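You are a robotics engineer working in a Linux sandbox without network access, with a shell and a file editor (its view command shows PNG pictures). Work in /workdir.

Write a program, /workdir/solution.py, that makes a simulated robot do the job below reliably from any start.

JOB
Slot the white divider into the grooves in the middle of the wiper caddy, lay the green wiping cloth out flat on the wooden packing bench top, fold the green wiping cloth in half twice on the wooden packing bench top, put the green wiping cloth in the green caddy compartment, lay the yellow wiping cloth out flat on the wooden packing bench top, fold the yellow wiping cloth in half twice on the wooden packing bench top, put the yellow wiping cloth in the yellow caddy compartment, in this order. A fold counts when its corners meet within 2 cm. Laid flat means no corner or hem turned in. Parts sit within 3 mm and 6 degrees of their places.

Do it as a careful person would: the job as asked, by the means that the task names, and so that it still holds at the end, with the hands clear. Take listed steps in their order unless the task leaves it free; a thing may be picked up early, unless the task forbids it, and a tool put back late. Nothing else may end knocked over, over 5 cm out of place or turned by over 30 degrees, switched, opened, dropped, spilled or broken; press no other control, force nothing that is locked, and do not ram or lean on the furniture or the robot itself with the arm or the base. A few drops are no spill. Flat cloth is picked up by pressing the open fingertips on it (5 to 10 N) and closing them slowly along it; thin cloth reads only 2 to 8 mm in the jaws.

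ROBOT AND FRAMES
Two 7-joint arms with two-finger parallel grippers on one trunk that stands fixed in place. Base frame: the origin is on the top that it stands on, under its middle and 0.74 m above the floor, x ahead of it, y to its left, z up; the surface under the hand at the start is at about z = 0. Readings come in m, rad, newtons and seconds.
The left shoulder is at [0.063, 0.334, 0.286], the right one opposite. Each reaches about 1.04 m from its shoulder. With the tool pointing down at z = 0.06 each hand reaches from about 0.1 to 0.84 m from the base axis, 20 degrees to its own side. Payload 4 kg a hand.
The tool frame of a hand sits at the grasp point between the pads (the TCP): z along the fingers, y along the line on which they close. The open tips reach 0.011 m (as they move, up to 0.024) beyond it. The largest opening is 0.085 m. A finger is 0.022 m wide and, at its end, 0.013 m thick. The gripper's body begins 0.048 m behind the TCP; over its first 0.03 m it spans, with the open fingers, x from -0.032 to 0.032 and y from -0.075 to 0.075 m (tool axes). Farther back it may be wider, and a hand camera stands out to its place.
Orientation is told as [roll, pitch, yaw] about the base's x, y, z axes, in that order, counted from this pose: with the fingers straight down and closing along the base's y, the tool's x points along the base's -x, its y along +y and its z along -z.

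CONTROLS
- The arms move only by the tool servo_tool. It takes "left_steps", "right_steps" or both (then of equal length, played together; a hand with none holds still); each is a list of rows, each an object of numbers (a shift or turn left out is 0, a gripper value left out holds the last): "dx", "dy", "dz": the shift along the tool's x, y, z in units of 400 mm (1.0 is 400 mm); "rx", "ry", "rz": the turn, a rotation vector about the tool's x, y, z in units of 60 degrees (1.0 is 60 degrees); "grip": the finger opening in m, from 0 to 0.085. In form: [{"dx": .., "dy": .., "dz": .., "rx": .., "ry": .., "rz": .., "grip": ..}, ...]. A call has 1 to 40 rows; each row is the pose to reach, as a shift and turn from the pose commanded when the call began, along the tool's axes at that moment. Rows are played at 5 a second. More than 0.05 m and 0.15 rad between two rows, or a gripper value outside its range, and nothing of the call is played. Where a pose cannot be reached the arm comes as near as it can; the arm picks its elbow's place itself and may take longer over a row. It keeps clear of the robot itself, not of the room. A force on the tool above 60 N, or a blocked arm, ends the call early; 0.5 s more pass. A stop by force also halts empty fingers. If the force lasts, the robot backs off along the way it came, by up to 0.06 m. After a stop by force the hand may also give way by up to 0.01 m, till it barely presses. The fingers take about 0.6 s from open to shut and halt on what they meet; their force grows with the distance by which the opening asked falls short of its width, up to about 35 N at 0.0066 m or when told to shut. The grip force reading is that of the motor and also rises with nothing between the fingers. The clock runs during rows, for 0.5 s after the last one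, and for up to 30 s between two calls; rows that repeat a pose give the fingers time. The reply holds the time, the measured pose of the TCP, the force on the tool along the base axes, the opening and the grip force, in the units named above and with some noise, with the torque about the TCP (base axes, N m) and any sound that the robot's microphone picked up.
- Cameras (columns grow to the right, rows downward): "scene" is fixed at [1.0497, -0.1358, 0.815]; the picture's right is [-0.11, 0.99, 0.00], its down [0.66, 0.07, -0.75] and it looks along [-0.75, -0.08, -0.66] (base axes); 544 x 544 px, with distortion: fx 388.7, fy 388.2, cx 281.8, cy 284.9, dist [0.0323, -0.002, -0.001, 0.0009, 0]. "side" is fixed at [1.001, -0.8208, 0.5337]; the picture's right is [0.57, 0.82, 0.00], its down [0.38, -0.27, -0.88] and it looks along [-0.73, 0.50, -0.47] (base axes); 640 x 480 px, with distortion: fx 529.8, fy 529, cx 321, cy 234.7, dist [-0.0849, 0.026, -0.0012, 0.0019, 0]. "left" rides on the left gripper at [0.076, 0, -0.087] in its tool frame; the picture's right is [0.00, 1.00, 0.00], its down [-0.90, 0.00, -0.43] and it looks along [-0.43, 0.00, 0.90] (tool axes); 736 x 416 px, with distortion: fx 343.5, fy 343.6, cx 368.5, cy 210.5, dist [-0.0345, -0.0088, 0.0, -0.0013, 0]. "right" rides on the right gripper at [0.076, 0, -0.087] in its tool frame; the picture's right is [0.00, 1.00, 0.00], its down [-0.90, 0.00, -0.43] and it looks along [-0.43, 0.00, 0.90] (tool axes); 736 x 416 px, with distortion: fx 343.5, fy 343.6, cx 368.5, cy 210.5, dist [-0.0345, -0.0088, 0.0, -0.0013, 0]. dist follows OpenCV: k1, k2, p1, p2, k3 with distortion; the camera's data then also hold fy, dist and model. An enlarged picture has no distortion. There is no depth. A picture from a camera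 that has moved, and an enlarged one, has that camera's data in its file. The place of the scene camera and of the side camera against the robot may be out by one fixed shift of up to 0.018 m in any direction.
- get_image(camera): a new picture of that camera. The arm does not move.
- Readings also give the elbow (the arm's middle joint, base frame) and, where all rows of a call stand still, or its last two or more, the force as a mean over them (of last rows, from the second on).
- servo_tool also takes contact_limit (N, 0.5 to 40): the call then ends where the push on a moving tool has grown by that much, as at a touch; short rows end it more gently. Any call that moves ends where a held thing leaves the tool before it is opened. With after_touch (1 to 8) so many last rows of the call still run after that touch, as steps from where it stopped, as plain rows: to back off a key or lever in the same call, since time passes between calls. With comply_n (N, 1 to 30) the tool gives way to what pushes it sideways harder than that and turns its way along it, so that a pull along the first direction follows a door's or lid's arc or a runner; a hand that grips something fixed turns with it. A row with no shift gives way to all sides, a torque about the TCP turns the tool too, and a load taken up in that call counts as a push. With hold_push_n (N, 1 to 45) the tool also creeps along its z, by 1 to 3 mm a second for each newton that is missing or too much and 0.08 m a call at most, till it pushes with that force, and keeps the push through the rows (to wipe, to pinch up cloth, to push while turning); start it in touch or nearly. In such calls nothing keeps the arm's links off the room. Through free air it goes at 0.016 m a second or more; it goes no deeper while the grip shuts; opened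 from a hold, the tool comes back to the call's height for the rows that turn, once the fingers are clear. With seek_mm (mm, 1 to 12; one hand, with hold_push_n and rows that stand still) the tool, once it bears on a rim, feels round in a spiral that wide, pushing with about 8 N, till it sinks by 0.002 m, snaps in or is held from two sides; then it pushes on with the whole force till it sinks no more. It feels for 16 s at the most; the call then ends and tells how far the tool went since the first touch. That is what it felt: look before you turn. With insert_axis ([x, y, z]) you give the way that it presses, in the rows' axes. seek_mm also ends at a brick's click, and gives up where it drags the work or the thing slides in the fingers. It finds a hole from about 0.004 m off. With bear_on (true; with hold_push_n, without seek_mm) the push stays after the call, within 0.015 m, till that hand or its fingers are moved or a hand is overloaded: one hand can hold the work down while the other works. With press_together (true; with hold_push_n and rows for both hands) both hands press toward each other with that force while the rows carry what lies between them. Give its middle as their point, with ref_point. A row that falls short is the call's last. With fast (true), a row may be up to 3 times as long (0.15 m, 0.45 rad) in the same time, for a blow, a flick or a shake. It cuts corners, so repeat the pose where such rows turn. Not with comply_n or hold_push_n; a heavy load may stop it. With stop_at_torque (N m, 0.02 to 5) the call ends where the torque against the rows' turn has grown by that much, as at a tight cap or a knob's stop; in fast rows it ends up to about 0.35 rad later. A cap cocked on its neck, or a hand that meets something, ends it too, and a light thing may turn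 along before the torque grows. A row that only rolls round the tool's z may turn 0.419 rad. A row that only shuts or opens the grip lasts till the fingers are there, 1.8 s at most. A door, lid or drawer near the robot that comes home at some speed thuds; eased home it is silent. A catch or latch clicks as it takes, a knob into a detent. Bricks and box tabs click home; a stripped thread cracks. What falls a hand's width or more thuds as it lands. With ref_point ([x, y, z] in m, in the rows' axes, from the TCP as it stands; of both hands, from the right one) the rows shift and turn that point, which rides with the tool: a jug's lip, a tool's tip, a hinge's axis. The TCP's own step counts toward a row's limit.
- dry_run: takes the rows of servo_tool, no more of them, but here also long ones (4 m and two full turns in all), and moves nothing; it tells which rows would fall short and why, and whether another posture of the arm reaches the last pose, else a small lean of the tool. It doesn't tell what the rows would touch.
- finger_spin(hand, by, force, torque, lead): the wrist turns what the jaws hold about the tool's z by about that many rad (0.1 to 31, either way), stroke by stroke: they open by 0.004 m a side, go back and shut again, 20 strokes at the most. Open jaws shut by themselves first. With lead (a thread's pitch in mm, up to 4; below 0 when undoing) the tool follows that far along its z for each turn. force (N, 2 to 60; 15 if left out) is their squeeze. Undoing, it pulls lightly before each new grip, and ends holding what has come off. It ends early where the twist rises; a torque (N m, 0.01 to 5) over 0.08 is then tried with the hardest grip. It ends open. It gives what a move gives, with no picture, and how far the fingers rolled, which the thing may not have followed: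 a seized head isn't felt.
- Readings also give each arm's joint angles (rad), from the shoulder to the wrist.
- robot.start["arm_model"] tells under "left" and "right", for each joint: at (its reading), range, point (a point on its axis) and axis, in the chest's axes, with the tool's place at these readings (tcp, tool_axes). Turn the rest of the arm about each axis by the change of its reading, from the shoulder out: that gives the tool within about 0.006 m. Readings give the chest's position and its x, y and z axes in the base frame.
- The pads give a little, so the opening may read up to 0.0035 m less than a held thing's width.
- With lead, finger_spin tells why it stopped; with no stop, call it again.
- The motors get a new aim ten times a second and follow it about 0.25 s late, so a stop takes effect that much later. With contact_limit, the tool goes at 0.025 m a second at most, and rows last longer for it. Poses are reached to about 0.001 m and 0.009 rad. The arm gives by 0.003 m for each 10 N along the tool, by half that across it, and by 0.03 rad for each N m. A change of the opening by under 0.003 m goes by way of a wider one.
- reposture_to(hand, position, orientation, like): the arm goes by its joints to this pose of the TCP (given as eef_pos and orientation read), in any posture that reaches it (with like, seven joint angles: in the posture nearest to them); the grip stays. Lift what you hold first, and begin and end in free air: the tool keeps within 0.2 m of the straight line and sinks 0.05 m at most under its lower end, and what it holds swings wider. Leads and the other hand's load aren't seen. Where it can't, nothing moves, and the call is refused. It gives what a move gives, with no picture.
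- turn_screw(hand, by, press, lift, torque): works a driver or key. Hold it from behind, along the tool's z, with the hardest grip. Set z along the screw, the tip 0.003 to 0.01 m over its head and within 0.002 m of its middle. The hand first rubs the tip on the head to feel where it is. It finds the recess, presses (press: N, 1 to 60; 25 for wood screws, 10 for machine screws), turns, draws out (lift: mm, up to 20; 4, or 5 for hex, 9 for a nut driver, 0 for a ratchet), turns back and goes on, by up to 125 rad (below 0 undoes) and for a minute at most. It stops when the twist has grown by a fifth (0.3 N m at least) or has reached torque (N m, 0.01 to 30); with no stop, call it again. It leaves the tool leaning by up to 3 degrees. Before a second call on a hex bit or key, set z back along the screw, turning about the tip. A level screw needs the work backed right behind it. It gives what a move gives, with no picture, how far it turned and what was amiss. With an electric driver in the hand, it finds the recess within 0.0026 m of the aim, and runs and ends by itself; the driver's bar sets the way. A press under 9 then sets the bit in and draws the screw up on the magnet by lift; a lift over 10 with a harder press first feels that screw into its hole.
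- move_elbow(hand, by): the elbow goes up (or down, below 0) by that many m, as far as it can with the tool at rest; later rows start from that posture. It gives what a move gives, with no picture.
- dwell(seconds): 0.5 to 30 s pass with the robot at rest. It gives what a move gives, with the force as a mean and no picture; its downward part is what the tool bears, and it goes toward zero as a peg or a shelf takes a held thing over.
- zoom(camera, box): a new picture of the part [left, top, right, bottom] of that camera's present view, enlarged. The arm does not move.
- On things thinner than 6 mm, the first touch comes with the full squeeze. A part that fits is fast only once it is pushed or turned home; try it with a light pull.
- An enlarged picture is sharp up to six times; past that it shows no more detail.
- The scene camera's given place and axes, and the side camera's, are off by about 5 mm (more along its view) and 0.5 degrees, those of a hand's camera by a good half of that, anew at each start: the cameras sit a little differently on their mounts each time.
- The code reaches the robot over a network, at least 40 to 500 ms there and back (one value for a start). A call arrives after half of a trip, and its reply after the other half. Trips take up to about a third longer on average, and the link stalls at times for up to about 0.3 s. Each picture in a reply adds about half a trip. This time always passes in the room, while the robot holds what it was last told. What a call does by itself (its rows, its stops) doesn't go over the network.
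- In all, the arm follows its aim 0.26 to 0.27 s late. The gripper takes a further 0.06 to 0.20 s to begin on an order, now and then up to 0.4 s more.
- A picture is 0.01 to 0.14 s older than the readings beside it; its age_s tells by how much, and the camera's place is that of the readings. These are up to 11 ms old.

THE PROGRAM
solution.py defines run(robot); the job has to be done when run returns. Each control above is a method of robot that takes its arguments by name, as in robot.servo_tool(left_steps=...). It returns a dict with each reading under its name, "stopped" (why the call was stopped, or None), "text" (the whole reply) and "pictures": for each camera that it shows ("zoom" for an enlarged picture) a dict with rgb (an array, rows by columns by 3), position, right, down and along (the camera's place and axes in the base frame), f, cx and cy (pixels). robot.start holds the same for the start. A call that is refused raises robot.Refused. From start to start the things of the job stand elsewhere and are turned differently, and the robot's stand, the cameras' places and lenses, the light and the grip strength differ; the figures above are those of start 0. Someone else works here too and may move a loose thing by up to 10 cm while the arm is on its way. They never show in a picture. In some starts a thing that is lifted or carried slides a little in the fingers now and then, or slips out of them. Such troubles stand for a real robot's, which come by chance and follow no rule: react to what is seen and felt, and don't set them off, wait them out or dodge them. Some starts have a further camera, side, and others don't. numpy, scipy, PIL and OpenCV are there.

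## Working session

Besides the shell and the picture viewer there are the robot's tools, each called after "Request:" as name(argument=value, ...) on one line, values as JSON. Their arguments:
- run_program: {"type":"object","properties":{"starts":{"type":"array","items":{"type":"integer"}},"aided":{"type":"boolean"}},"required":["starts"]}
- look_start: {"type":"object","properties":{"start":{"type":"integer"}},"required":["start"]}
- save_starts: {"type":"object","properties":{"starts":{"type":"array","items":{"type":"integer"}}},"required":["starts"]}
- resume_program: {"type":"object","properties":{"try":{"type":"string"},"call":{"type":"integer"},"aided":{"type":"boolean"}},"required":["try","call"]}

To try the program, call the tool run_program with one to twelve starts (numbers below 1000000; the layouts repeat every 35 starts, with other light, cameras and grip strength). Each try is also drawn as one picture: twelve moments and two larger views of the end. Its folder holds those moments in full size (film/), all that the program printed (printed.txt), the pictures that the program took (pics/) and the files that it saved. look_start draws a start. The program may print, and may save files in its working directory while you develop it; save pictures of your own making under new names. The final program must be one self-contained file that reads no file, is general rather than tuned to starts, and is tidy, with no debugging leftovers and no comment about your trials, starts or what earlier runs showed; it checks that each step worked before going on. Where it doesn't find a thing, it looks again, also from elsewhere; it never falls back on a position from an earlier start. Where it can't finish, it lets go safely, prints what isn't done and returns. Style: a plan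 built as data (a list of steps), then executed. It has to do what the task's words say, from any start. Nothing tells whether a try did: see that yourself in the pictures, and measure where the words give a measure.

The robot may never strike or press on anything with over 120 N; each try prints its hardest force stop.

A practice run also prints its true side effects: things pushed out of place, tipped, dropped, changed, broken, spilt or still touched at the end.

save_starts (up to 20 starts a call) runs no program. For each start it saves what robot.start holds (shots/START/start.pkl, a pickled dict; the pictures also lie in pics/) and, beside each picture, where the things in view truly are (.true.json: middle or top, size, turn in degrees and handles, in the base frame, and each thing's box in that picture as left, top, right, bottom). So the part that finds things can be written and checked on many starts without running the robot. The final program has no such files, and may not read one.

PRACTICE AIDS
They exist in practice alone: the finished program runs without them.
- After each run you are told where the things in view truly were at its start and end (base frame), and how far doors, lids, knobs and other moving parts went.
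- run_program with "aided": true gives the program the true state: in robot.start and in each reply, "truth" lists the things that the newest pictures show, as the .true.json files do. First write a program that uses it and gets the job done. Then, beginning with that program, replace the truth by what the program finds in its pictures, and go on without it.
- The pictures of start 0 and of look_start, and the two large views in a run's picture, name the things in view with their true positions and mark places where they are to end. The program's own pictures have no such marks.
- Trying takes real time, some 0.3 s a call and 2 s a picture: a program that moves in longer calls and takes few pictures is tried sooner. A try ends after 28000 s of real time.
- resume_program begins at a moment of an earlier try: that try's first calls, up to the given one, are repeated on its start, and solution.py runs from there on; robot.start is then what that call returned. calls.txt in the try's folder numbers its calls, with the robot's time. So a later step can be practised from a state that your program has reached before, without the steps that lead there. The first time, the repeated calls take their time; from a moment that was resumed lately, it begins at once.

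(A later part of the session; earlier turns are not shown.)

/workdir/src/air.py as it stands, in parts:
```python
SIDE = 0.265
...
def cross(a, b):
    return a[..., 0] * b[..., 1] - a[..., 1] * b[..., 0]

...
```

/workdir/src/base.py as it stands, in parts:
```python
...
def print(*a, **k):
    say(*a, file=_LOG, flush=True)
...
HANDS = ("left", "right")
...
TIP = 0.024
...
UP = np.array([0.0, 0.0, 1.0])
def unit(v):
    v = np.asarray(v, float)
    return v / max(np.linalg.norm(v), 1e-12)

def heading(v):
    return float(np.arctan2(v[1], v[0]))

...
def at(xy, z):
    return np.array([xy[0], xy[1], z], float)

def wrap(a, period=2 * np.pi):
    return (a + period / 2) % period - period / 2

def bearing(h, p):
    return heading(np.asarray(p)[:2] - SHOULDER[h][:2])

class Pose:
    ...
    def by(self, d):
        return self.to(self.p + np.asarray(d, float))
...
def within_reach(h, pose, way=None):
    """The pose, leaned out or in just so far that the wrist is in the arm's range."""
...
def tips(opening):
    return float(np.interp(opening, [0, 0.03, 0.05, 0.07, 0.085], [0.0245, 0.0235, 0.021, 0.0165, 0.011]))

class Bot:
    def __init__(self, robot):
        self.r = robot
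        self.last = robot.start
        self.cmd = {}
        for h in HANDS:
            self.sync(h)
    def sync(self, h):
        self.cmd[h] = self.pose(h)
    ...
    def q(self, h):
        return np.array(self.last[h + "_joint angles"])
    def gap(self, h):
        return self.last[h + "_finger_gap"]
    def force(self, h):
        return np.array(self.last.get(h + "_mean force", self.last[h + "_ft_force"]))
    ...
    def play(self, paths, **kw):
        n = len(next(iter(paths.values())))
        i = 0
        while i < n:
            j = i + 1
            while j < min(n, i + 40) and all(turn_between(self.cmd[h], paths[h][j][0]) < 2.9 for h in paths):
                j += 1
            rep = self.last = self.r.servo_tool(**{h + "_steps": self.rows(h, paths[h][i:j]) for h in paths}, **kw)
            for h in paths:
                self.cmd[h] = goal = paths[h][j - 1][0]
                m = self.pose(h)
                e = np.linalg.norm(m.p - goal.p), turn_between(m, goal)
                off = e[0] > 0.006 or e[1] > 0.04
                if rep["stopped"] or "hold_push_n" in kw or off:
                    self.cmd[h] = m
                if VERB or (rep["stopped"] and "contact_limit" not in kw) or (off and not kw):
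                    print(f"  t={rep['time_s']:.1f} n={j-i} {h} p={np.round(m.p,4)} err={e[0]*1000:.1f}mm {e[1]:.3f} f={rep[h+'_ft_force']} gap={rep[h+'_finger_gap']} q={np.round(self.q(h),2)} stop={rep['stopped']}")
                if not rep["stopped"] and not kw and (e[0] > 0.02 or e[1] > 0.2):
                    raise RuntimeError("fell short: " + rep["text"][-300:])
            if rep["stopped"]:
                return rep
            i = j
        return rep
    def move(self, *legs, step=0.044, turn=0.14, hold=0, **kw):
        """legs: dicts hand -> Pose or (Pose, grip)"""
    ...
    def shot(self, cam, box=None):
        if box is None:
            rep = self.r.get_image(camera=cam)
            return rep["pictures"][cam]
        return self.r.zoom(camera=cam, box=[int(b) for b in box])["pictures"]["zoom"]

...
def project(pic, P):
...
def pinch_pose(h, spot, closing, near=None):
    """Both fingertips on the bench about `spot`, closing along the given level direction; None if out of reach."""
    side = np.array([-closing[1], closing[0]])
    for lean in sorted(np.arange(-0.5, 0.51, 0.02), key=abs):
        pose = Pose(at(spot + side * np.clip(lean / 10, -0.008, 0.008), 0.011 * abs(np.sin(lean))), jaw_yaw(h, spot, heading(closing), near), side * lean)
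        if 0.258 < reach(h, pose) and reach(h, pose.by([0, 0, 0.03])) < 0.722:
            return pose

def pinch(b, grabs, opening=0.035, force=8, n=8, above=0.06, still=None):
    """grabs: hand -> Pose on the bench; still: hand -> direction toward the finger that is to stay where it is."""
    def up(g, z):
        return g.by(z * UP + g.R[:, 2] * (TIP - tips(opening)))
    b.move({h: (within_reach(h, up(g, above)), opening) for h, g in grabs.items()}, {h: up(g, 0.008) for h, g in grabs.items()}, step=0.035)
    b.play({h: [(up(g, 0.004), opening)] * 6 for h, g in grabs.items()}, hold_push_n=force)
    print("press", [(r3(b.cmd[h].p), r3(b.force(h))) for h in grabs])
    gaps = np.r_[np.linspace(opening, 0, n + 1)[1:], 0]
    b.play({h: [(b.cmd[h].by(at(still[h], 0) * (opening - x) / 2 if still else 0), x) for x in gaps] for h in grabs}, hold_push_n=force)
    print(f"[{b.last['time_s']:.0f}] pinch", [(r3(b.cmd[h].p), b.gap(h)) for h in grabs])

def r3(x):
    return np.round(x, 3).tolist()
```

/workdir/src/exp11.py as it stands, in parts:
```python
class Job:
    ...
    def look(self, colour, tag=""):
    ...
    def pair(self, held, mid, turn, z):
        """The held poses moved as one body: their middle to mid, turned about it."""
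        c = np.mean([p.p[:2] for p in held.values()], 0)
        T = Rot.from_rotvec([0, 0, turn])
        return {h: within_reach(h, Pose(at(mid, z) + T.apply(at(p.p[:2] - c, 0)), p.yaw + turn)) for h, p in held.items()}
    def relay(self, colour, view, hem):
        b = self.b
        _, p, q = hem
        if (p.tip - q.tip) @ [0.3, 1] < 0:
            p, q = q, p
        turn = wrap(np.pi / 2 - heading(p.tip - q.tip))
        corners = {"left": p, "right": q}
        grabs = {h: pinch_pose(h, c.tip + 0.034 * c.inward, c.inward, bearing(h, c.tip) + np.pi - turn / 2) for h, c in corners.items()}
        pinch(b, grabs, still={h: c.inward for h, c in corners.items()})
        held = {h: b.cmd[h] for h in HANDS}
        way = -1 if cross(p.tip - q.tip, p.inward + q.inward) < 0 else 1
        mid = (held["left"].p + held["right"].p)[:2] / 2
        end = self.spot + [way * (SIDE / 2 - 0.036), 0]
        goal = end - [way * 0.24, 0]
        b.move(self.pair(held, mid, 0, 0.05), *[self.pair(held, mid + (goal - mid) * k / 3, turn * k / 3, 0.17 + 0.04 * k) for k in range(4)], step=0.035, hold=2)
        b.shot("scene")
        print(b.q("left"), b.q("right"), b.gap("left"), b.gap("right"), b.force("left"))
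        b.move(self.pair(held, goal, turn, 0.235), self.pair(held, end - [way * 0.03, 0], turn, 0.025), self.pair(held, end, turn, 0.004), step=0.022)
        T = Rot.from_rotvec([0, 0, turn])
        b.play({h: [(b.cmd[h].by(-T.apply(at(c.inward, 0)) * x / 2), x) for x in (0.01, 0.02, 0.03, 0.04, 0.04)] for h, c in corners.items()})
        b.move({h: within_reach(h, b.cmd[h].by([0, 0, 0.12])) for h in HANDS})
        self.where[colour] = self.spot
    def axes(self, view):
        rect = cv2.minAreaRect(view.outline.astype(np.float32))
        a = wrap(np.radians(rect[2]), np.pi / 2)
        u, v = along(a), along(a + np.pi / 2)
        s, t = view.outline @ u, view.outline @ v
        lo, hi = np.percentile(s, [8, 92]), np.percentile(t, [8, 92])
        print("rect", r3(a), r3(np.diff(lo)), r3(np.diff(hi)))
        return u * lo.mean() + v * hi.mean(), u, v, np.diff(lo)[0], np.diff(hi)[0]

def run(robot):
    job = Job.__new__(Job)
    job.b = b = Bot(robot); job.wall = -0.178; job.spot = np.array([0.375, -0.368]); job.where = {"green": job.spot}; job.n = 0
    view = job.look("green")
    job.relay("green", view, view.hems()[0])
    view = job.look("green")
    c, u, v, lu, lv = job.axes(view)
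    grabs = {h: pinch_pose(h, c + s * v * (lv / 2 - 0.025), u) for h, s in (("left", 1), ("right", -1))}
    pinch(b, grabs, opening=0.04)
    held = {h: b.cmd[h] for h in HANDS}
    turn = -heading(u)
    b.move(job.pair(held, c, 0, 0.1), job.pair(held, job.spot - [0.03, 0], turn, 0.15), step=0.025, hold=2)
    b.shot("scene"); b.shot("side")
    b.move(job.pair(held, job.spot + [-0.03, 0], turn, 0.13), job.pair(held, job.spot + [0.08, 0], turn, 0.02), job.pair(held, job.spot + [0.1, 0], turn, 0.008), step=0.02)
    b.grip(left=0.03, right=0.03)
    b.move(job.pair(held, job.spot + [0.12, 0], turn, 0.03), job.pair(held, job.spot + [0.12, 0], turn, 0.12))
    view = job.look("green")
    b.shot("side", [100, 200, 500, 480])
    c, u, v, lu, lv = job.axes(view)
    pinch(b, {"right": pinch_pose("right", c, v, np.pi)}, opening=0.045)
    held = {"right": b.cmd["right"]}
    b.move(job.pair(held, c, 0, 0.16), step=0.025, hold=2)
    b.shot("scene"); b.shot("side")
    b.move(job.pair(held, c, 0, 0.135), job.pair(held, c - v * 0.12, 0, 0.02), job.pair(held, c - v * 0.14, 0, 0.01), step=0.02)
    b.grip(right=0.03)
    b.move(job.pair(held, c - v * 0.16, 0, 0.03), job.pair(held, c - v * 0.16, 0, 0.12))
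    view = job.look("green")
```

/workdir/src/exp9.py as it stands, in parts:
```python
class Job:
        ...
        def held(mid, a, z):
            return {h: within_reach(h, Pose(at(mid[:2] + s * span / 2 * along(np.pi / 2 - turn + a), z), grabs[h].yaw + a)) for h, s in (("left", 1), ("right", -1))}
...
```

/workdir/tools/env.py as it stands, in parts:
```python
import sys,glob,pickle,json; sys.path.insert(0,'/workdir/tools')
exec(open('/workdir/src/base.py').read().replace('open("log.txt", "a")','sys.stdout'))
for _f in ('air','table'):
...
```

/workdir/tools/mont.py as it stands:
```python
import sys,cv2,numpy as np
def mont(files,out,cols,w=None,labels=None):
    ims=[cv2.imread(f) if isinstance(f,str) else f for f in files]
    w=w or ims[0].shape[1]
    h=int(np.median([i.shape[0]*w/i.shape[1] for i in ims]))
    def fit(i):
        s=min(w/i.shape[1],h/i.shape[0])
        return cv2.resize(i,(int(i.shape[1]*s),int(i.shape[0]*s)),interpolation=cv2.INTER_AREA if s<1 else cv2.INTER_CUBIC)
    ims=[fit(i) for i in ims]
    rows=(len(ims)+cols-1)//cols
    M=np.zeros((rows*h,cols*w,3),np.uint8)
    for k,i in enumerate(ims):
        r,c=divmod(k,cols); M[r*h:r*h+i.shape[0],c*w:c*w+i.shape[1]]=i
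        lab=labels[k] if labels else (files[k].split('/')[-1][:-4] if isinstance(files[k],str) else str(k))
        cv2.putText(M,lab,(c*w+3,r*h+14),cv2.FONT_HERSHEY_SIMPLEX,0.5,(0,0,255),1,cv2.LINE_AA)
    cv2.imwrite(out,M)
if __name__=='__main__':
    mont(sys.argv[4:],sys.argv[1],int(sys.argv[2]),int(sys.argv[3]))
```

Request:
resume_program(try="012_start1", call=34, aided=true)

```text
start 1: the program crashed; ended at 100 s after 12 calls; force stops 0; side effects: none; picture: runs/015_start1/film.png
truly, at the start (base frame, m): white divider middle [0.487, 0.121, 0.018], turned 96.0 degrees; green wiping cloth middle [0.454, -0.647, 0.015]; wooden packing bench top top [0.17, -0.225, 0.0], turned -90.0 degrees; green caddy compartment top [0.44, -0.085, 0.004], turned 90.0 degrees; yellow wiping cloth middle [0.125, -0.607, 0.021]; yellow caddy compartment top [0.25, -0.085, 0.004], turned 90.0 degrees; wiper caddy middle [0.345, -0.085, 0.02], turned 90.0 degrees
truly, at the end (base frame, m): white divider middle [0.487, 0.121, 0.018], turned 96.0 degrees; green wiping cloth middle [0.469, -0.433, 0.017]; wooden packing bench top top [0.17, -0.225, 0.0], turned -90.0 degrees; green caddy compartment top [0.44, -0.085, 0.004], turned 90.0 degrees; yellow wiping cloth middle [0.125, -0.607, 0.021]; yellow caddy compartment top [0.25, -0.085, 0.004], turned 90.0 degrees; wiper caddy middle [0.345, -0.085, 0.02], turned 90.0 degrees
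Traceback (most recent call last):
  File "solution.py", line 510, in run
    pinch(b, grabs, opening=0.04)
    ~~~~~^^^^^^^^^^^^^^^^^^^^^^^^
  File "solution.py", line 239, in pinch
    b.move({h: (within_reach(h, up(g, above)), opening) for h, g in grabs.items()}, {h: up(g, 0.008) for h, g in grabs.items()}, step=0.035)
                                ~~^^^^^^^^^^
  File "solution.py", line 238, in up
    return g.by(z * UP + g.R[:, 2] * (TIP - tips(opening)))
           ^^^^
AttributeError: 'NoneType' object has no attribute 'by'
```

```bash
cd /workdir; R=runs/015_start1; cut -c1-200 $R/log.txt; python3 tools/mont.py view/a.png 4 400 $R/v0*.png $(ls $R/pics/*{scene,side}.png)
```

```text
[75] look 1 area 0.873 at [ 0.376 -0.375] flaws [ 1.2  2.2  3.7 10.8] hems [[2.681, 0.271], [5.228, 0.237], [13.178, 0.26]]
press [([0.496, -0.295, 0.002], [-0.92, 1.26, 7.05]), ([0.257, -0.288, 0.002], [0.8, 0.1, 6.67])]
[84] pinch [([0.485, -0.306, 0.003], 0.0008), ([0.267, -0.301, 0.003], 0.0016)]
  t=87.1 n=20 left p=[ 0.516 -0.274  0.201] err=90.0mm 1.089 f=[0.3, -0.2, 0.5] gap=0.0 q=[ 1.13  1.05  0.88  0.59 -0.8   1.41 -0.35] stop=stopped in row 12 (left hand): the held thing left the tool; 
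  t=87.1 n=20 right p=[ 0.327 -0.373  0.206] err=234.1mm 1.093 f=[0.2, 0.4, -0.3] gap=0.0013 q=[-0.01  0.    0.16  2.13 -0.    1.01  1.37] stop=stopped in row 12 (left hand): the held thing left the t
[ 1.131  1.047  0.876  0.588 -0.798  1.412 -0.347] [-0.012  0.005  0.155  2.126 -0.003  1.012  1.37 ] 0.0 0.0013 [ 0.3 -0.2  0.5]
  t=92.2 n=27 left p=[ 0.398 -0.26   0.117] err=165.3mm 0.116 f=[-0.8, -1.0, -1.2] gap=0.0 q=[ 1.4   1.07  0.99  0.93 -0.86  1.36 -1.39] stop=stopped in row 21 (right hand): the held thing left the to
  t=92.2 n=27 right p=[ 0.402 -0.477  0.119] err=168.2mm 0.009 f=[-0.2, -1.1, 0.4] gap=0.0 q=[-0.37  0.37  0.05  2.   -0.02  0.78  2.72] stop=stopped in row 21 (right hand): the held thing left the to
[100] look 2 area 0.325 at [ 0.472 -0.426] flaws [ 3.5  6.4  6.9 10.9 14.4] hems [[13.249, 0.218]]
rect -0.349 [0.148] [0.197]ls: cannot access 'runs/015_start1/pics/*side.png': No such file or directory
```

View /workdir/view/a.png

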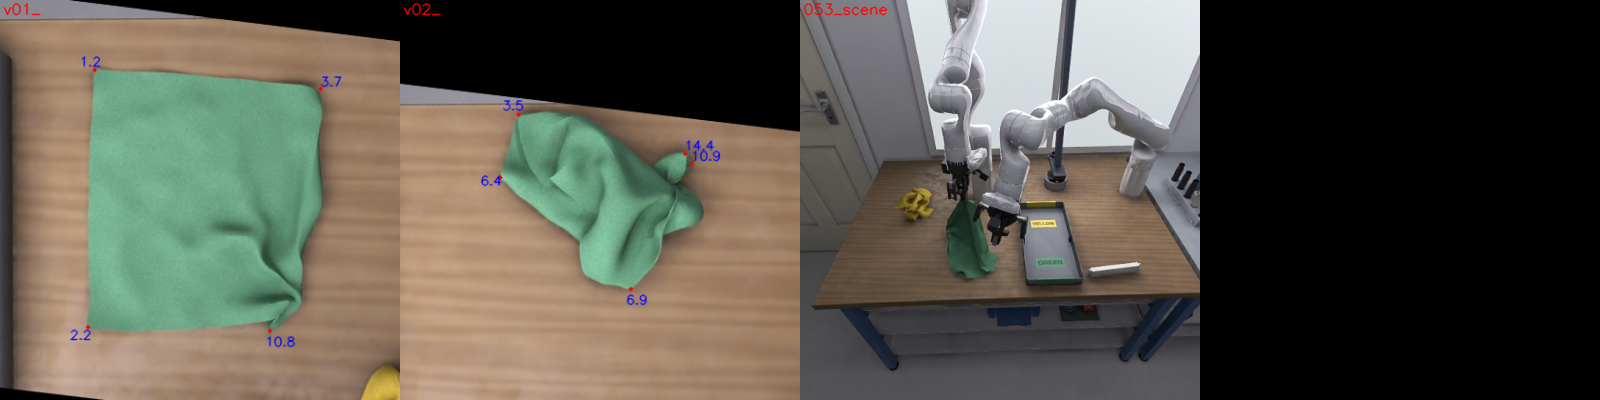

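```bash
cd /workdir && python3 - <<'EOF'
s=open('/workdir/src/exp11.py').read()
s=s[:s.index("def run(robot):")]
s+='''
def run(robot):
    job = Job.__new__(Job)
    job.b = b = Bot(robot); job.wall = -0.178; job.spot = np.array([0.375, -0.368]); job.where = {"green": job.spot}; job.n = 0
    view = job.look("green")
    cams = {c: b.shot(c) for c in ("scene", "side")}
    def see(P):
        for c in cams:
            u = project(cams[c], P)
            b.shot(c, [u[0] - 30, u[1] - 30, u[0] + 30, u[1] + 30])
    def test(t, closing, opening, force=8, n=8, still=False):
        pinch(b, {"right": pinch_pose("right", t, closing)}, opening, force, n, still={"right": closing} if still else None)
        g = b.cmd["right"]
        b.move({"right": g.by([0, 0, 0.035])})
        print("lifted", b.gap("right"), b.last["right_finger_force"])
        see(b.cmd["right"].p)
        b.move({"right": g.by([0, 0, 0.002])})
        b.play({"right": [(g.by(at(-closing * x / 2 * still, 0.002)), x) for x in np.linspace(0, opening + 0.005, 5)[1:]]})
        b.move({"right": b.cmd["right"].by([0, 0, 0.04])})
    A, B, C = view.corners[:3]
    test(A.tip + A.inward * 0.042, A.inward, 0.05)
    test(B.tip + B.ahead * 0.034 + B.back * 0.014, B.ahead, 0.05)
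    test(C.tip + C.inward * 0.034, C.inward, 0.035)
    job.look("green")
'''
open('/workdir/src/exp12.py','w').write(s)
EOF
cat src/base.py src/air.py src/table.py src/exp12.py > solution.py
```

```text
(no output)
```

Request:
resume_program(try="012_start1", call=34, aided=true)

```text
start 1: the program ran to its end; ended at 133 s after 33 calls; force stops 0; side effects: none; picture: runs/016_start1/film.png
truly, at the start (base frame, m): white divider middle [0.487, 0.121, 0.018], turned 96.0 degrees; green wiping cloth middle [0.454, -0.647, 0.015]; wooden packing bench top top [0.17, -0.225, 0.0], turned -90.0 degrees; green caddy compartment top [0.44, -0.085, 0.004], turned 90.0 degrees; yellow wiping cloth middle [0.125, -0.607, 0.021]; yellow caddy compartment top [0.25, -0.085, 0.004], turned 90.0 degrees; wiper caddy middle [0.345, -0.085, 0.02], turned 90.0 degrees
truly, at the end (base frame, m): white divider middle [0.487, 0.121, 0.018], turned 96.0 degrees; green wiping cloth middle [0.392, -0.384, 0.003]; wooden packing bench top top [0.17, -0.225, 0.0], turned -90.0 degrees; green caddy compartment top [0.44, -0.085, 0.004], turned 90.0 degrees; yellow wiping cloth middle [0.125, -0.607, 0.021]; yellow caddy compartment top [0.25, -0.085, 0.004], turned 90.0 degrees; wiper caddy middle [0.345, -0.085, 0.02], turned 90.0 degrees
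```

```bash
cd /workdir; R=runs/016_start1; cut -c1-200 $R/log.txt; python3 tools/mont.py view/a.png 4 400 $(ls $R/pics/*zoom.png | tail -7 | head -6) $R/v0*.png 
```

```text
[75] look 1 area 0.873 at [ 0.376 -0.375] flaws [ 1.2  2.1  3.7 10.6] hems [[2.635, 0.271], [5.21, 0.237], [12.992, 0.26]]
press [([0.482, -0.291, -0.002], [-0.74, 0.01, 7.98])]
[90] pinch [([0.483, -0.291, 0.002], 0.0021)]
lifted 0.0021 12.5
press [([0.243, -0.293, -0.001], [0.93, -0.53, 8.53])]
[109] pinch [([0.244, -0.293, 0.002], 0.0)]
lifted 0.0 0.1
press [([0.471, -0.477, 0.001], [-1.33, 0.26, 9.31])]
[124] pinch [([0.473, -0.477, 0.003], 0.0024)]
lifted 0.0018 37.1
[133] look 2 area 0.902 at [ 0.393 -0.374] flaws [1.9 4.6 4.6] hems [[5.506, 0.256], [6.825, 0.227]]
```

View /workdir/view/a.png

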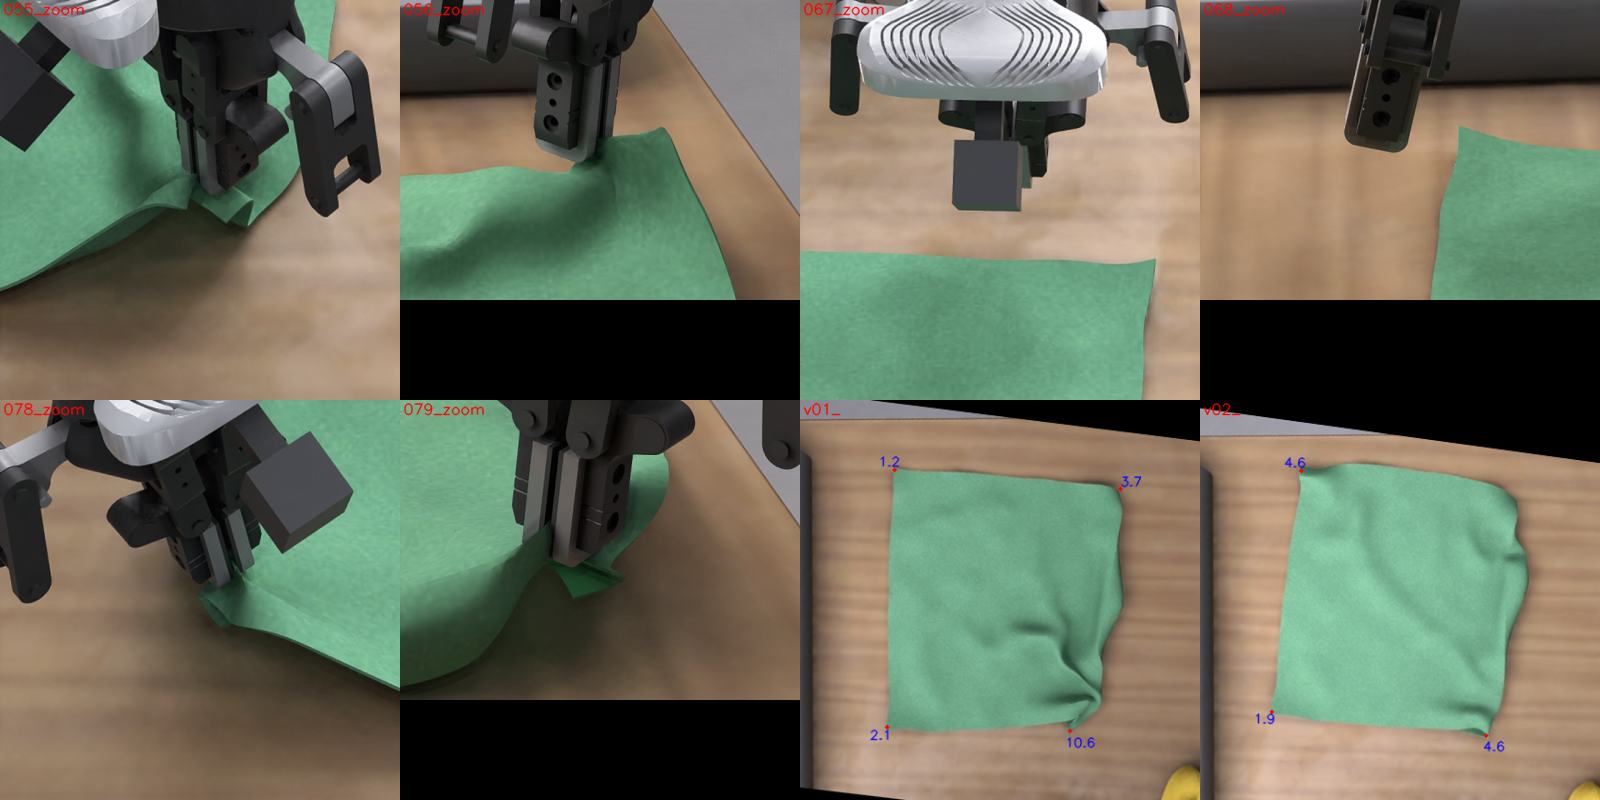

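```bash
cd /workdir && python3 - <<'EOF'
s=open('/workdir/src/base.py').read()
s=s.replace('''    print(f"[{b.last['time_s']:.0f}] pinch", [(r3(b.cmd[h].p), b.gap(h)) for h in grabs])
''','''    was = [(b.gap(h), b.last[h + "_finger_force"]) for h in grabs]
    b.move({h: (b.cmd[h], 0) for h in grabs}, hold=1)
    print(f"[{b.last['time_s']:.0f}] pinch", was, [(r3(b.cmd[h].p), b.gap(h), b.last[h + "_finger_force"]) for h in grabs])
''')
s=s.replace('''            if rep["stopped"]:
                return rep
''','''            if rep["stopped"]:
                if "left the tool" in rep["stopped"]:
                    raise Slipped()
                return rep
''').replace("class Bot:","class Slipped(Exception):\n    pass\n\nclass Bot:")
open('/workdir/src/base.py','w').write(s)
s=open('/workdir/src/exp11.py').read()
s=s.replace("c.tip + 0.034 * c.inward","c.tip + 0.039 * c.inward").replace("pinch(b, grabs, still=","pinch(b, grabs, 0.044, still=")
s=s.replace("        held = {h: b.cmd[h] for h in HANDS}\n        way =","        held = {h: b.cmd[h] for h in HANDS}\n        slack = at(unit(p.tip - q.tip), 0) * 0.004\n        held = {'left': held['left'].by(-slack), 'right': held['right'].by(slack)}\n        way =")
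s=s.replace("(0.01, 0.02, 0.03, 0.04, 0.04)","(0.012, 0.024, 0.036, 0.048, 0.048)").replace("SIDE / 2 - 0.036","SIDE / 2 - 0.043")
s=s.replace("pinch(b, grabs, opening=0.04)","pinch(b, grabs, opening=0.045)")
open('/workdir/src/exp11.py','w').write(s)
EOF
cat src/base.py src/air.py src/table.py src/exp11.py > solution.py
```

```text
(no output)
```

Request:
resume_program(try="012_start1", call=34, aided=true)

```text
start 1: the program crashed; ended at 89 s after 7 calls; force stops 0; side effects: wc green is still touched; picture: runs/017_start1/film.png
truly, at the start (base frame, m): white divider middle [0.487, 0.121, 0.018], turned 96.0 degrees; green wiping cloth middle [0.454, -0.647, 0.015]; wooden packing bench top top [0.17, -0.225, 0.0], turned -90.0 degrees; green caddy compartment top [0.44, -0.085, 0.004], turned 90.0 degrees; yellow wiping cloth middle [0.125, -0.607, 0.021]; yellow caddy compartment top [0.25, -0.085, 0.004], turned 90.0 degrees; wiper caddy middle [0.345, -0.085, 0.02], turned 90.0 degrees
truly, at the end (base frame, m): white divider middle [0.487, 0.121, 0.018], turned 96.0 degrees; green wiping cloth middle [0.379, -0.36, 0.047]; wooden packing bench top top [0.17, -0.225, 0.0], turned -90.0 degrees; green caddy compartment top [0.44, -0.085, 0.004], turned 90.0 degrees; yellow wiping cloth middle [0.125, -0.607, 0.021]; yellow caddy compartment top [0.25, -0.085, 0.004], turned 90.0 degrees; wiper caddy middle [0.345, -0.085, 0.02], turned 90.0 degrees
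Traceback (most recent call last):
  File "solution.py", line 515, in run
    job.relay("green", view, view.hems()[0])
    ~~~~~~~~~^^^^^^^^^^^^^^^^^^^^^^^^^^^^^^^
  File "solution.py", line 494, in relay
    b.move(self.pair(held, mid, 0, 0.05), *[self.pair(held, mid + (goal - mid) * k / 3, turn * k / 3, 0.17 + 0.04 * k) for k in range(4)], step=0.035, hold=2)
    ~~~~~~^^^^^^^^^^^^^^^^^^^^^^^^^^^^^^^^^^^^^^^^^^^^^^^^^^^^^^^^^^^^^^^^^^^^^^^^^^^^^^^^^^^^^^^^^^^^^^^^^^^^^^^^^^^^^^^^^^^^^^^^^^^^^^^^^^^^^^^^^^^^^^^^^^^^
  File "solution.py", line 171, in move
    return self.play(paths, **kw)
           ~~~~~~~~~^^^^^^^^^^^^^
  File "solution.py", line 147, in play
    raise Slipped()
<run_path>.Slipped
```

```bash
cd /workdir; R=runs/017_start1; cut -c1-200 $R/log.txt; python3 tools/mont.py view/a.png 4 400 $R/v0*.png $(ls $R/pics/*{scene,side}.png)
```

```text
[75] look 1 area 0.873 at [ 0.376 -0.375] flaws [ 1.2  2.2  3.7 10.8] hems [[2.681, 0.271], [5.228, 0.237], [13.178, 0.26]]
press [([0.492, -0.299, 0.001], [-0.93, 1.55, 6.88]), ([0.26, -0.292, 0.001], [0.91, 0.6, 6.5])]
[86] pinch [(0.0012, 36.8), (0.002, 34.6)] [([0.477, -0.313, 0.003], 0.0012, 36.6), ([0.273, -0.309, 0.003], 0.002, 34.8)]
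  t=89.1 n=20 left p=[ 0.493 -0.296  0.186] err=111.9mm 1.302 f=[0.8, 0.8, -0.7] gap=0.0003 q=[ 1.08  1.02  0.44  0.59 -0.4   1.31 -0.28] stop=stopped in row 10 (left hand): the held thing left the to
  t=89.1 n=20 right p=[ 0.314 -0.348  0.19 ] err=262.8mm 1.300 f=[0.2, -0.2, 0.4] gap=0.0017 q=[-0.03 -0.    0.05  2.2   0.    0.95  1.07] stop=stopped in row 10 (left hand): the held thing left the tls: cannot access 'runs/017_start1/pics/*scene.png': No such file or directory
ls: cannot access 'runs/017_start1/pics/*side.png': No such file or directory
```

View /workdir/view/a.png

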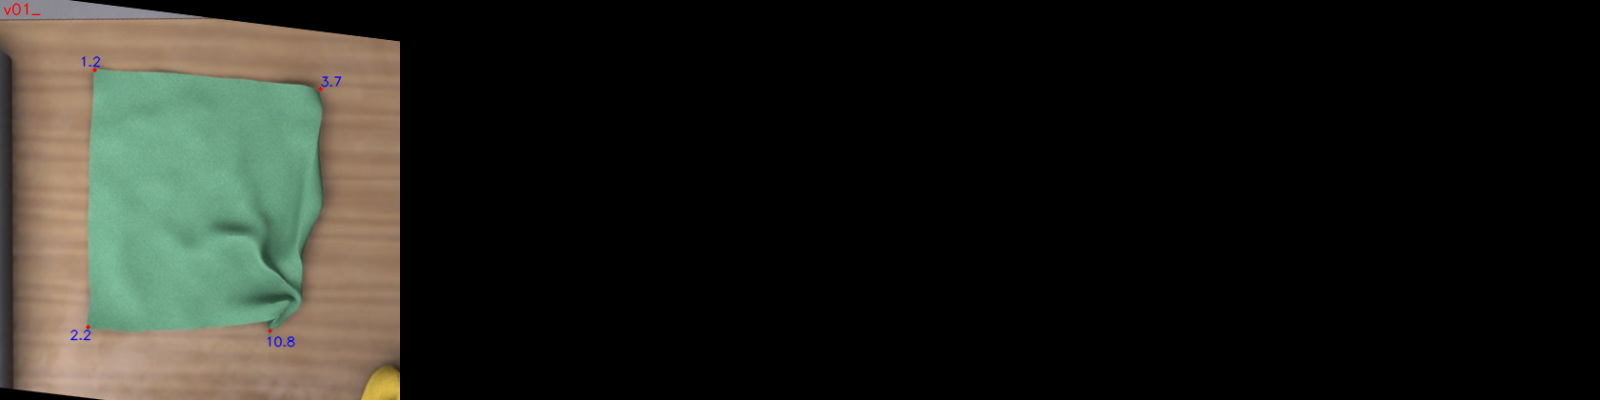

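```bash
cd /workdir && python3 - <<'EOF'
s=open('/workdir/src/exp11.py').read()
s=s[:s.index("def run(robot):")]
s+='''
def run(robot):
    job = Job.__new__(Job)
    job.b = b = Bot(robot); job.wall = -0.178; job.spot = np.array([0.375, -0.368]); job.where = {"green": job.spot}; job.n = 0
    def test(t, closing, opening, force=8, n=8, still=True):
        pinch(b, {"right": pinch_pose("right", t, closing)}, opening, force, n, still={"right": closing} if still else None, above=0.03)
        g = b.cmd["right"]
        try:
            b.move({"right": g.by([0, 0, 0.015])})
        except Slipped: pass
        print("lifted", b.gap("right"), b.last["right_finger_force"])
        b.move({"right": g.by([0, 0, 0.0])})
        b.play({"right": [(g.by(at(-closing * x / 2 * still, 0.0) - UP * (TIP - tips(x))), x) for x in np.linspace(0, opening + 0.004, 6)[1:]]})
        b.move({"right": b.cmd["right"].by([0, 0, 0.04])})
    for crest, opening, edge in ((0.024, 0.036, 0.010), (0.028, 0.042, 0.010), (0.034, 0.05, 0.012)):
        view = job.look("green")
        A, B = sorted(view.corners[:3], key=lambda c: -c.tip[1])[:2]
        for c in (A, B):
            u, v = sorted((c.ahead, c.back), key=lambda u: -abs(u[0]))
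            print("TEST", crest, opening, edge, r3(c.tip))
            test(c.tip + u * crest + v * edge, u, opening)
    job.look("green")
'''
open('/workdir/src/exp12.py','w').write(s)
EOF
cat src/base.py src/air.py src/table.py src/exp12.py > solution.py
```

```text
(no output)
```

Request:
resume_program(try="012_start1", call=34, aided=true)

```text
start 1: the program ran to its end; ended at 165 s after 56 calls; force stops 0; side effects: none; picture: runs/018_start1/film.png
truly, at the start (base frame, m): white divider middle [0.487, 0.121, 0.018], turned 96.0 degrees; green wiping cloth middle [0.454, -0.647, 0.015]; wooden packing bench top top [0.17, -0.225, 0.0], turned -90.0 degrees; green caddy compartment top [0.44, -0.085, 0.004], turned 90.0 degrees; yellow wiping cloth middle [0.125, -0.607, 0.021]; yellow caddy compartment top [0.25, -0.085, 0.004], turned 90.0 degrees; wiper caddy middle [0.345, -0.085, 0.02], turned 90.0 degrees
truly, at the end (base frame, m): white divider middle [0.487, 0.121, 0.018], turned 96.0 degrees; green wiping cloth middle [0.362, -0.373, 0.003]; wooden packing bench top top [0.17, -0.225, 0.0], turned -90.0 degrees; green caddy compartment top [0.44, -0.085, 0.004], turned 90.0 degrees; yellow wiping cloth middle [0.125, -0.607, 0.021]; yellow caddy compartment top [0.25, -0.085, 0.004], turned 90.0 degrees; wiper caddy middle [0.345, -0.085, 0.02], turned 90.0 degrees
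```

```bash
cd /workdir; R=runs/018_start1; cut -c1-200 $R/log.txt; python3 tools/mont.py view/a.png 4 350 $R/v0*.png
```

```text
[75] look 1 area 0.873 at [ 0.376 -0.375] flaws [ 1.2  2.1  3.6 10.7] hems [[2.568, 0.271], [5.182, 0.237], [13.147, 0.26]]
TEST 0.024 0.036 0.01 [0.242, -0.258]
press [([0.265, -0.278, 0.003], [-0.32, 1.77, 7.08])]
[84] pinch [(0.0016, 36.5)] [([0.281, -0.28, 0.004], 0.0016, 36.7)]
lifted 0.0016 36.8
TEST 0.024 0.036 0.01 [0.512, -0.265]
press [([0.488, -0.273, 0.0], [-1.36, -0.52, 8.64])]
[97] pinch [(0.0021, 36.5)] [([0.473, -0.272, 0.002], 0.0021, 36.8)]
lifted 0.0021 37.0
  t=101.4 n=1 right p=[ 0.489 -0.273  0.035] err=6.1mm 0.003 f=[-0.4, 0.2, 0.0] gap=0.0399 q=[-0.07  0.66 -0.29  1.88  0.3   0.64  1.13] stop=None
[105] look 2 area 0.899 at [ 0.366 -0.372] flaws [1.3 2.8 3.  6. ] hems [[3.267, 0.257], [4.828, 0.233], [7.352, 0.268], [8.87, 0.218]]
TEST 0.028 0.042 0.01 [0.234, -0.252]
press [([0.263, -0.271, 0.003], [-0.05, 0.59, 5.91])]
[114] pinch [(0.0022, 37.1)] [([0.283, -0.272, 0.005], 0.0022, 36.3)]
lifted 0.0022 36.7
TEST 0.028 0.042 0.01 [0.492, -0.256]
press [([0.466, -0.266, -0.0], [-1.47, -0.61, 9.08])]
[126] pinch [(0.0052, 4.5)] [([0.447, -0.265, 0.002], 0.0052, 4.4)]
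lifted 0.0025 37.5
[135] look 3 area 0.911 at [ 0.365 -0.37 ] flaws [1.8 2.1 3.3 5.4] hems [[2.462, 0.263], [5.178, 0.23], [6.795, 0.268], [7.913, 0.223]]
TEST 0.034 0.05 0.012 [0.233, -0.249]
press [([0.265, -0.27, 0.001], [-0.41, 0.1, 9.37])]
[145] pinch [(0.0022, 29.8)] [([0.289, -0.269, 0.004], 0.0022, 29.2)]
lifted 0.0022 29.4
TEST 0.034 0.05 0.012 [0.496, -0.255]
press [([0.464, -0.265, -0.002], [-0.23, -0.68, 9.06])]
[157] pinch [(0.0023, 36.7)] [([0.44, -0.262, 0.002], 0.0023, 36.8)]
lifted 0.0023 36.6
[164] look 4 area 0.919 at [ 0.364 -0.363] flaws [2.  2.1 3.  4.8] hems [[2.499, 0.262], [5.298, 0.225], [6.4, 0.271], [7.225, 0.223]]
```

```bash
cd /workdir
python3 - <<'EOF'
s=open('/workdir/src/exp11.py').read()
a=s.index("    def relay("); e=s.index("    def axes(")
s=s[:a]+'''    def relay(self, colour, view, hem):
        b = self.b
        _, p, q = hem
        ends = [(p.tip, p.ahead, p.back), (q.tip, q.back, q.ahead)]
        if (p.tip - q.tip) @ [0.3, 1] < 0:
            ends.reverse()
        line = ends[0][0] - ends[1][0]
        turn = wrap(np.pi / 2 - heading(line))
        ends = dict(zip(HANDS, ends))
        grabs = {h: pinch_pose(h, tip + 0.028 * u + 0.010 * v, u, bearing(h, tip) + np.pi - turn / 2) for h, (tip, u, v) in ends.items()}
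        pinch(b, grabs, 0.042, still={h: e[1] for h, e in ends.items()})
        slack = at(unit(line), 0) * 0.002
        held = {'left': b.cmd['left'].by(-slack), 'right': b.cmd['right'].by(slack)}
        way = -1 if cross(line, ends["left"][2]) < 0 else 1
        mid = (held["left"].p + held["right"].p)[:2] / 2
        end = self.spot + [way * (SIDE / 2 - 0.01), 0]
        goal = end - [way * 0.26, 0]
        b.move(self.pair(held, mid, 0, 0.05), *[self.pair(held, mid + (goal - mid) * k / 3, turn * k / 3, 0.17 + 0.04 * k) for k in range(4)], step=0.035, hold=2)
        b.shot("scene")
        print(b.q("left"), b.q("right"), b.gap("left"), b.gap("right"), b.force("left"))
        b.move(self.pair(held, goal, turn, 0.255), self.pair(held, end - [way * 0.03, 0], turn, 0.025), self.pair(held, end, turn, 0.004), step=0.022)
        T = Rot.from_rotvec([0, 0, turn])
        b.play({h: [(b.cmd[h].by(-T.apply(at(e[1], 0)) * x / 2 - UP * (TIP - tips(x))), x) for x in (0.012, 0.024, 0.036, 0.048, 0.048)] for h, e in ends.items()})
        b.move({h: within_reach(h, b.cmd[h].by([0, 0, 0.12])) for h in HANDS})
        self.where[colour] = self.spot
'''+s[e:]
s=s.replace("lv / 2 - 0.025","lv / 2 - 0.012")
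open('/workdir/src/exp11.py','w').write(s)
EOF
cat src/base.py src/air.py src/table.py src/exp11.py > solution.py
```

```text
(no output)
```

Request:
resume_program(try="012_start1", call=34, aided=true)

```text
start 1: the program ran to its end; ended at 153 s after 38 calls; force stops 0; side effects: none; picture: runs/019_start1/film.png
truly, at the start (base frame, m): white divider middle [0.487, 0.121, 0.018], turned 96.0 degrees; green wiping cloth middle [0.454, -0.647, 0.015]; wooden packing bench top top [0.17, -0.225, 0.0], turned -90.0 degrees; green caddy compartment top [0.44, -0.085, 0.004], turned 90.0 degrees; yellow wiping cloth middle [0.125, -0.607, 0.021]; yellow caddy compartment top [0.25, -0.085, 0.004], turned 90.0 degrees; wiper caddy middle [0.345, -0.085, 0.02], turned 90.0 degrees
truly, at the end (base frame, m): white divider middle [0.487, 0.121, 0.018], turned 96.0 degrees; green wiping cloth middle [0.422, -0.46, 0.007]; wooden packing bench top top [0.17, -0.225, 0.0], turned -90.0 degrees; green caddy compartment top [0.44, -0.085, 0.004], turned 90.0 degrees; yellow wiping cloth middle [0.125, -0.607, 0.021]; yellow caddy compartment top [0.25, -0.085, 0.004], turned 90.0 degrees; wiper caddy middle [0.345, -0.085, 0.02], turned 90.0 degrees
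```

```bash
cd /workdir; R=runs/019_start1; cut -c1-200 $R/log.txt; python3 tools/mont.py view/a.png 4 400 $R/v0*.png $(ls $R/pics/*{scene,side}.png)
```

```text
[75] look 1 area 0.873 at [ 0.376 -0.375] flaws [ 1.2  2.1  3.7 10.6] hems [[2.635, 0.271], [5.21, 0.237], [12.992, 0.26]]
press [([0.486, -0.284, 0.001], [-0.17, 1.66, 6.98]), ([0.268, -0.279, 0.002], [0.67, 1.15, 6.76])]
[85] pinch [(0.002, 36.8), (0.0068, 3.8)] [([0.472, -0.28, 0.003], 0.002, 36.6), ([0.285, -0.282, 0.004], 0.0068, 3.7)]
  t=90.1 n=20 left p=[ 0.503 -0.28   0.283] err=9.8mm 0.017 f=[0.8, 0.1, 0.1] gap=0.0015 q=[ 1.19  0.93  0.95  0.63 -0.83  1.42 -0.67] stop=None
[ 1.187  0.932  0.948  0.63  -0.829  1.415 -0.667] [-0.464  0.415 -0.297  1.328  0.122  1.407  0.089] 0.0015 0.0023 [ 0.18 -0.45 -0.2 ]
  t=95.0 n=19 right p=[ 0.262 -0.459  0.005] err=6.3mm 0.023 f=[2.4, 0.2, 11.5] gap=0.0023 q=[-0.69  0.54 -0.14  2.46  0.28  0.22  0.22] stop=None
[102] look 2 area 1.036 at [ 0.362 -0.377] flaws [1.6 1.7 2. ] hems [[2.206, 0.27], [2.579, 0.266]]
rect 0.082 [0.273] [0.272]
  t=106.5 n=15 right p=[ 0.371 -0.497 -0.   ] err=7.0mm 0.013 f=[0.6, 0.1, 1.4] gap=0.045 q=[-0.68  0.64 -0.25  2.15  0.39  0.4  -1.38] stop=None
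press [([0.353, -0.253, -0.0], [-0.89, 1.12, 7.38]), ([0.375, -0.499, -0.001], [-1.38, 0.56, 6.8])]
[118] pinch [(0.0026, 36.5), (0.0025, 36.6)] [([0.354, -0.254, 0.002], 0.0026, 36.8), ([0.377, -0.499, 0.002], 0.0025, 37.3)]
  t=121.0 n=9 left p=[ 0.343 -0.244  0.143] err=6.7mm 0.007 f=[0.4, 0.0, 0.3] gap=0.0026 q=[ 1.33  0.95  0.6   0.87 -0.48  1.43  0.69] stop=None
[132] look 3 area 0.541 at [ 0.419 -0.367] flaws [1.4 1.6 1.9 2.1] hems [[2.315, 0.268], [2.96, 0.281]]
rect -0.016 [0.138] [0.275]
press [([0.417, -0.367, -0.0], [-1.0, -0.32, 9.64])]
[141] pinch [(0.0027, 37.0)] [([0.418, -0.366, 0.002], 0.0027, 36.9)]
[153] look 4 area 0.274 at [ 0.422 -0.458] flaws [1.5 2.  2.3 3.8] hems []
```

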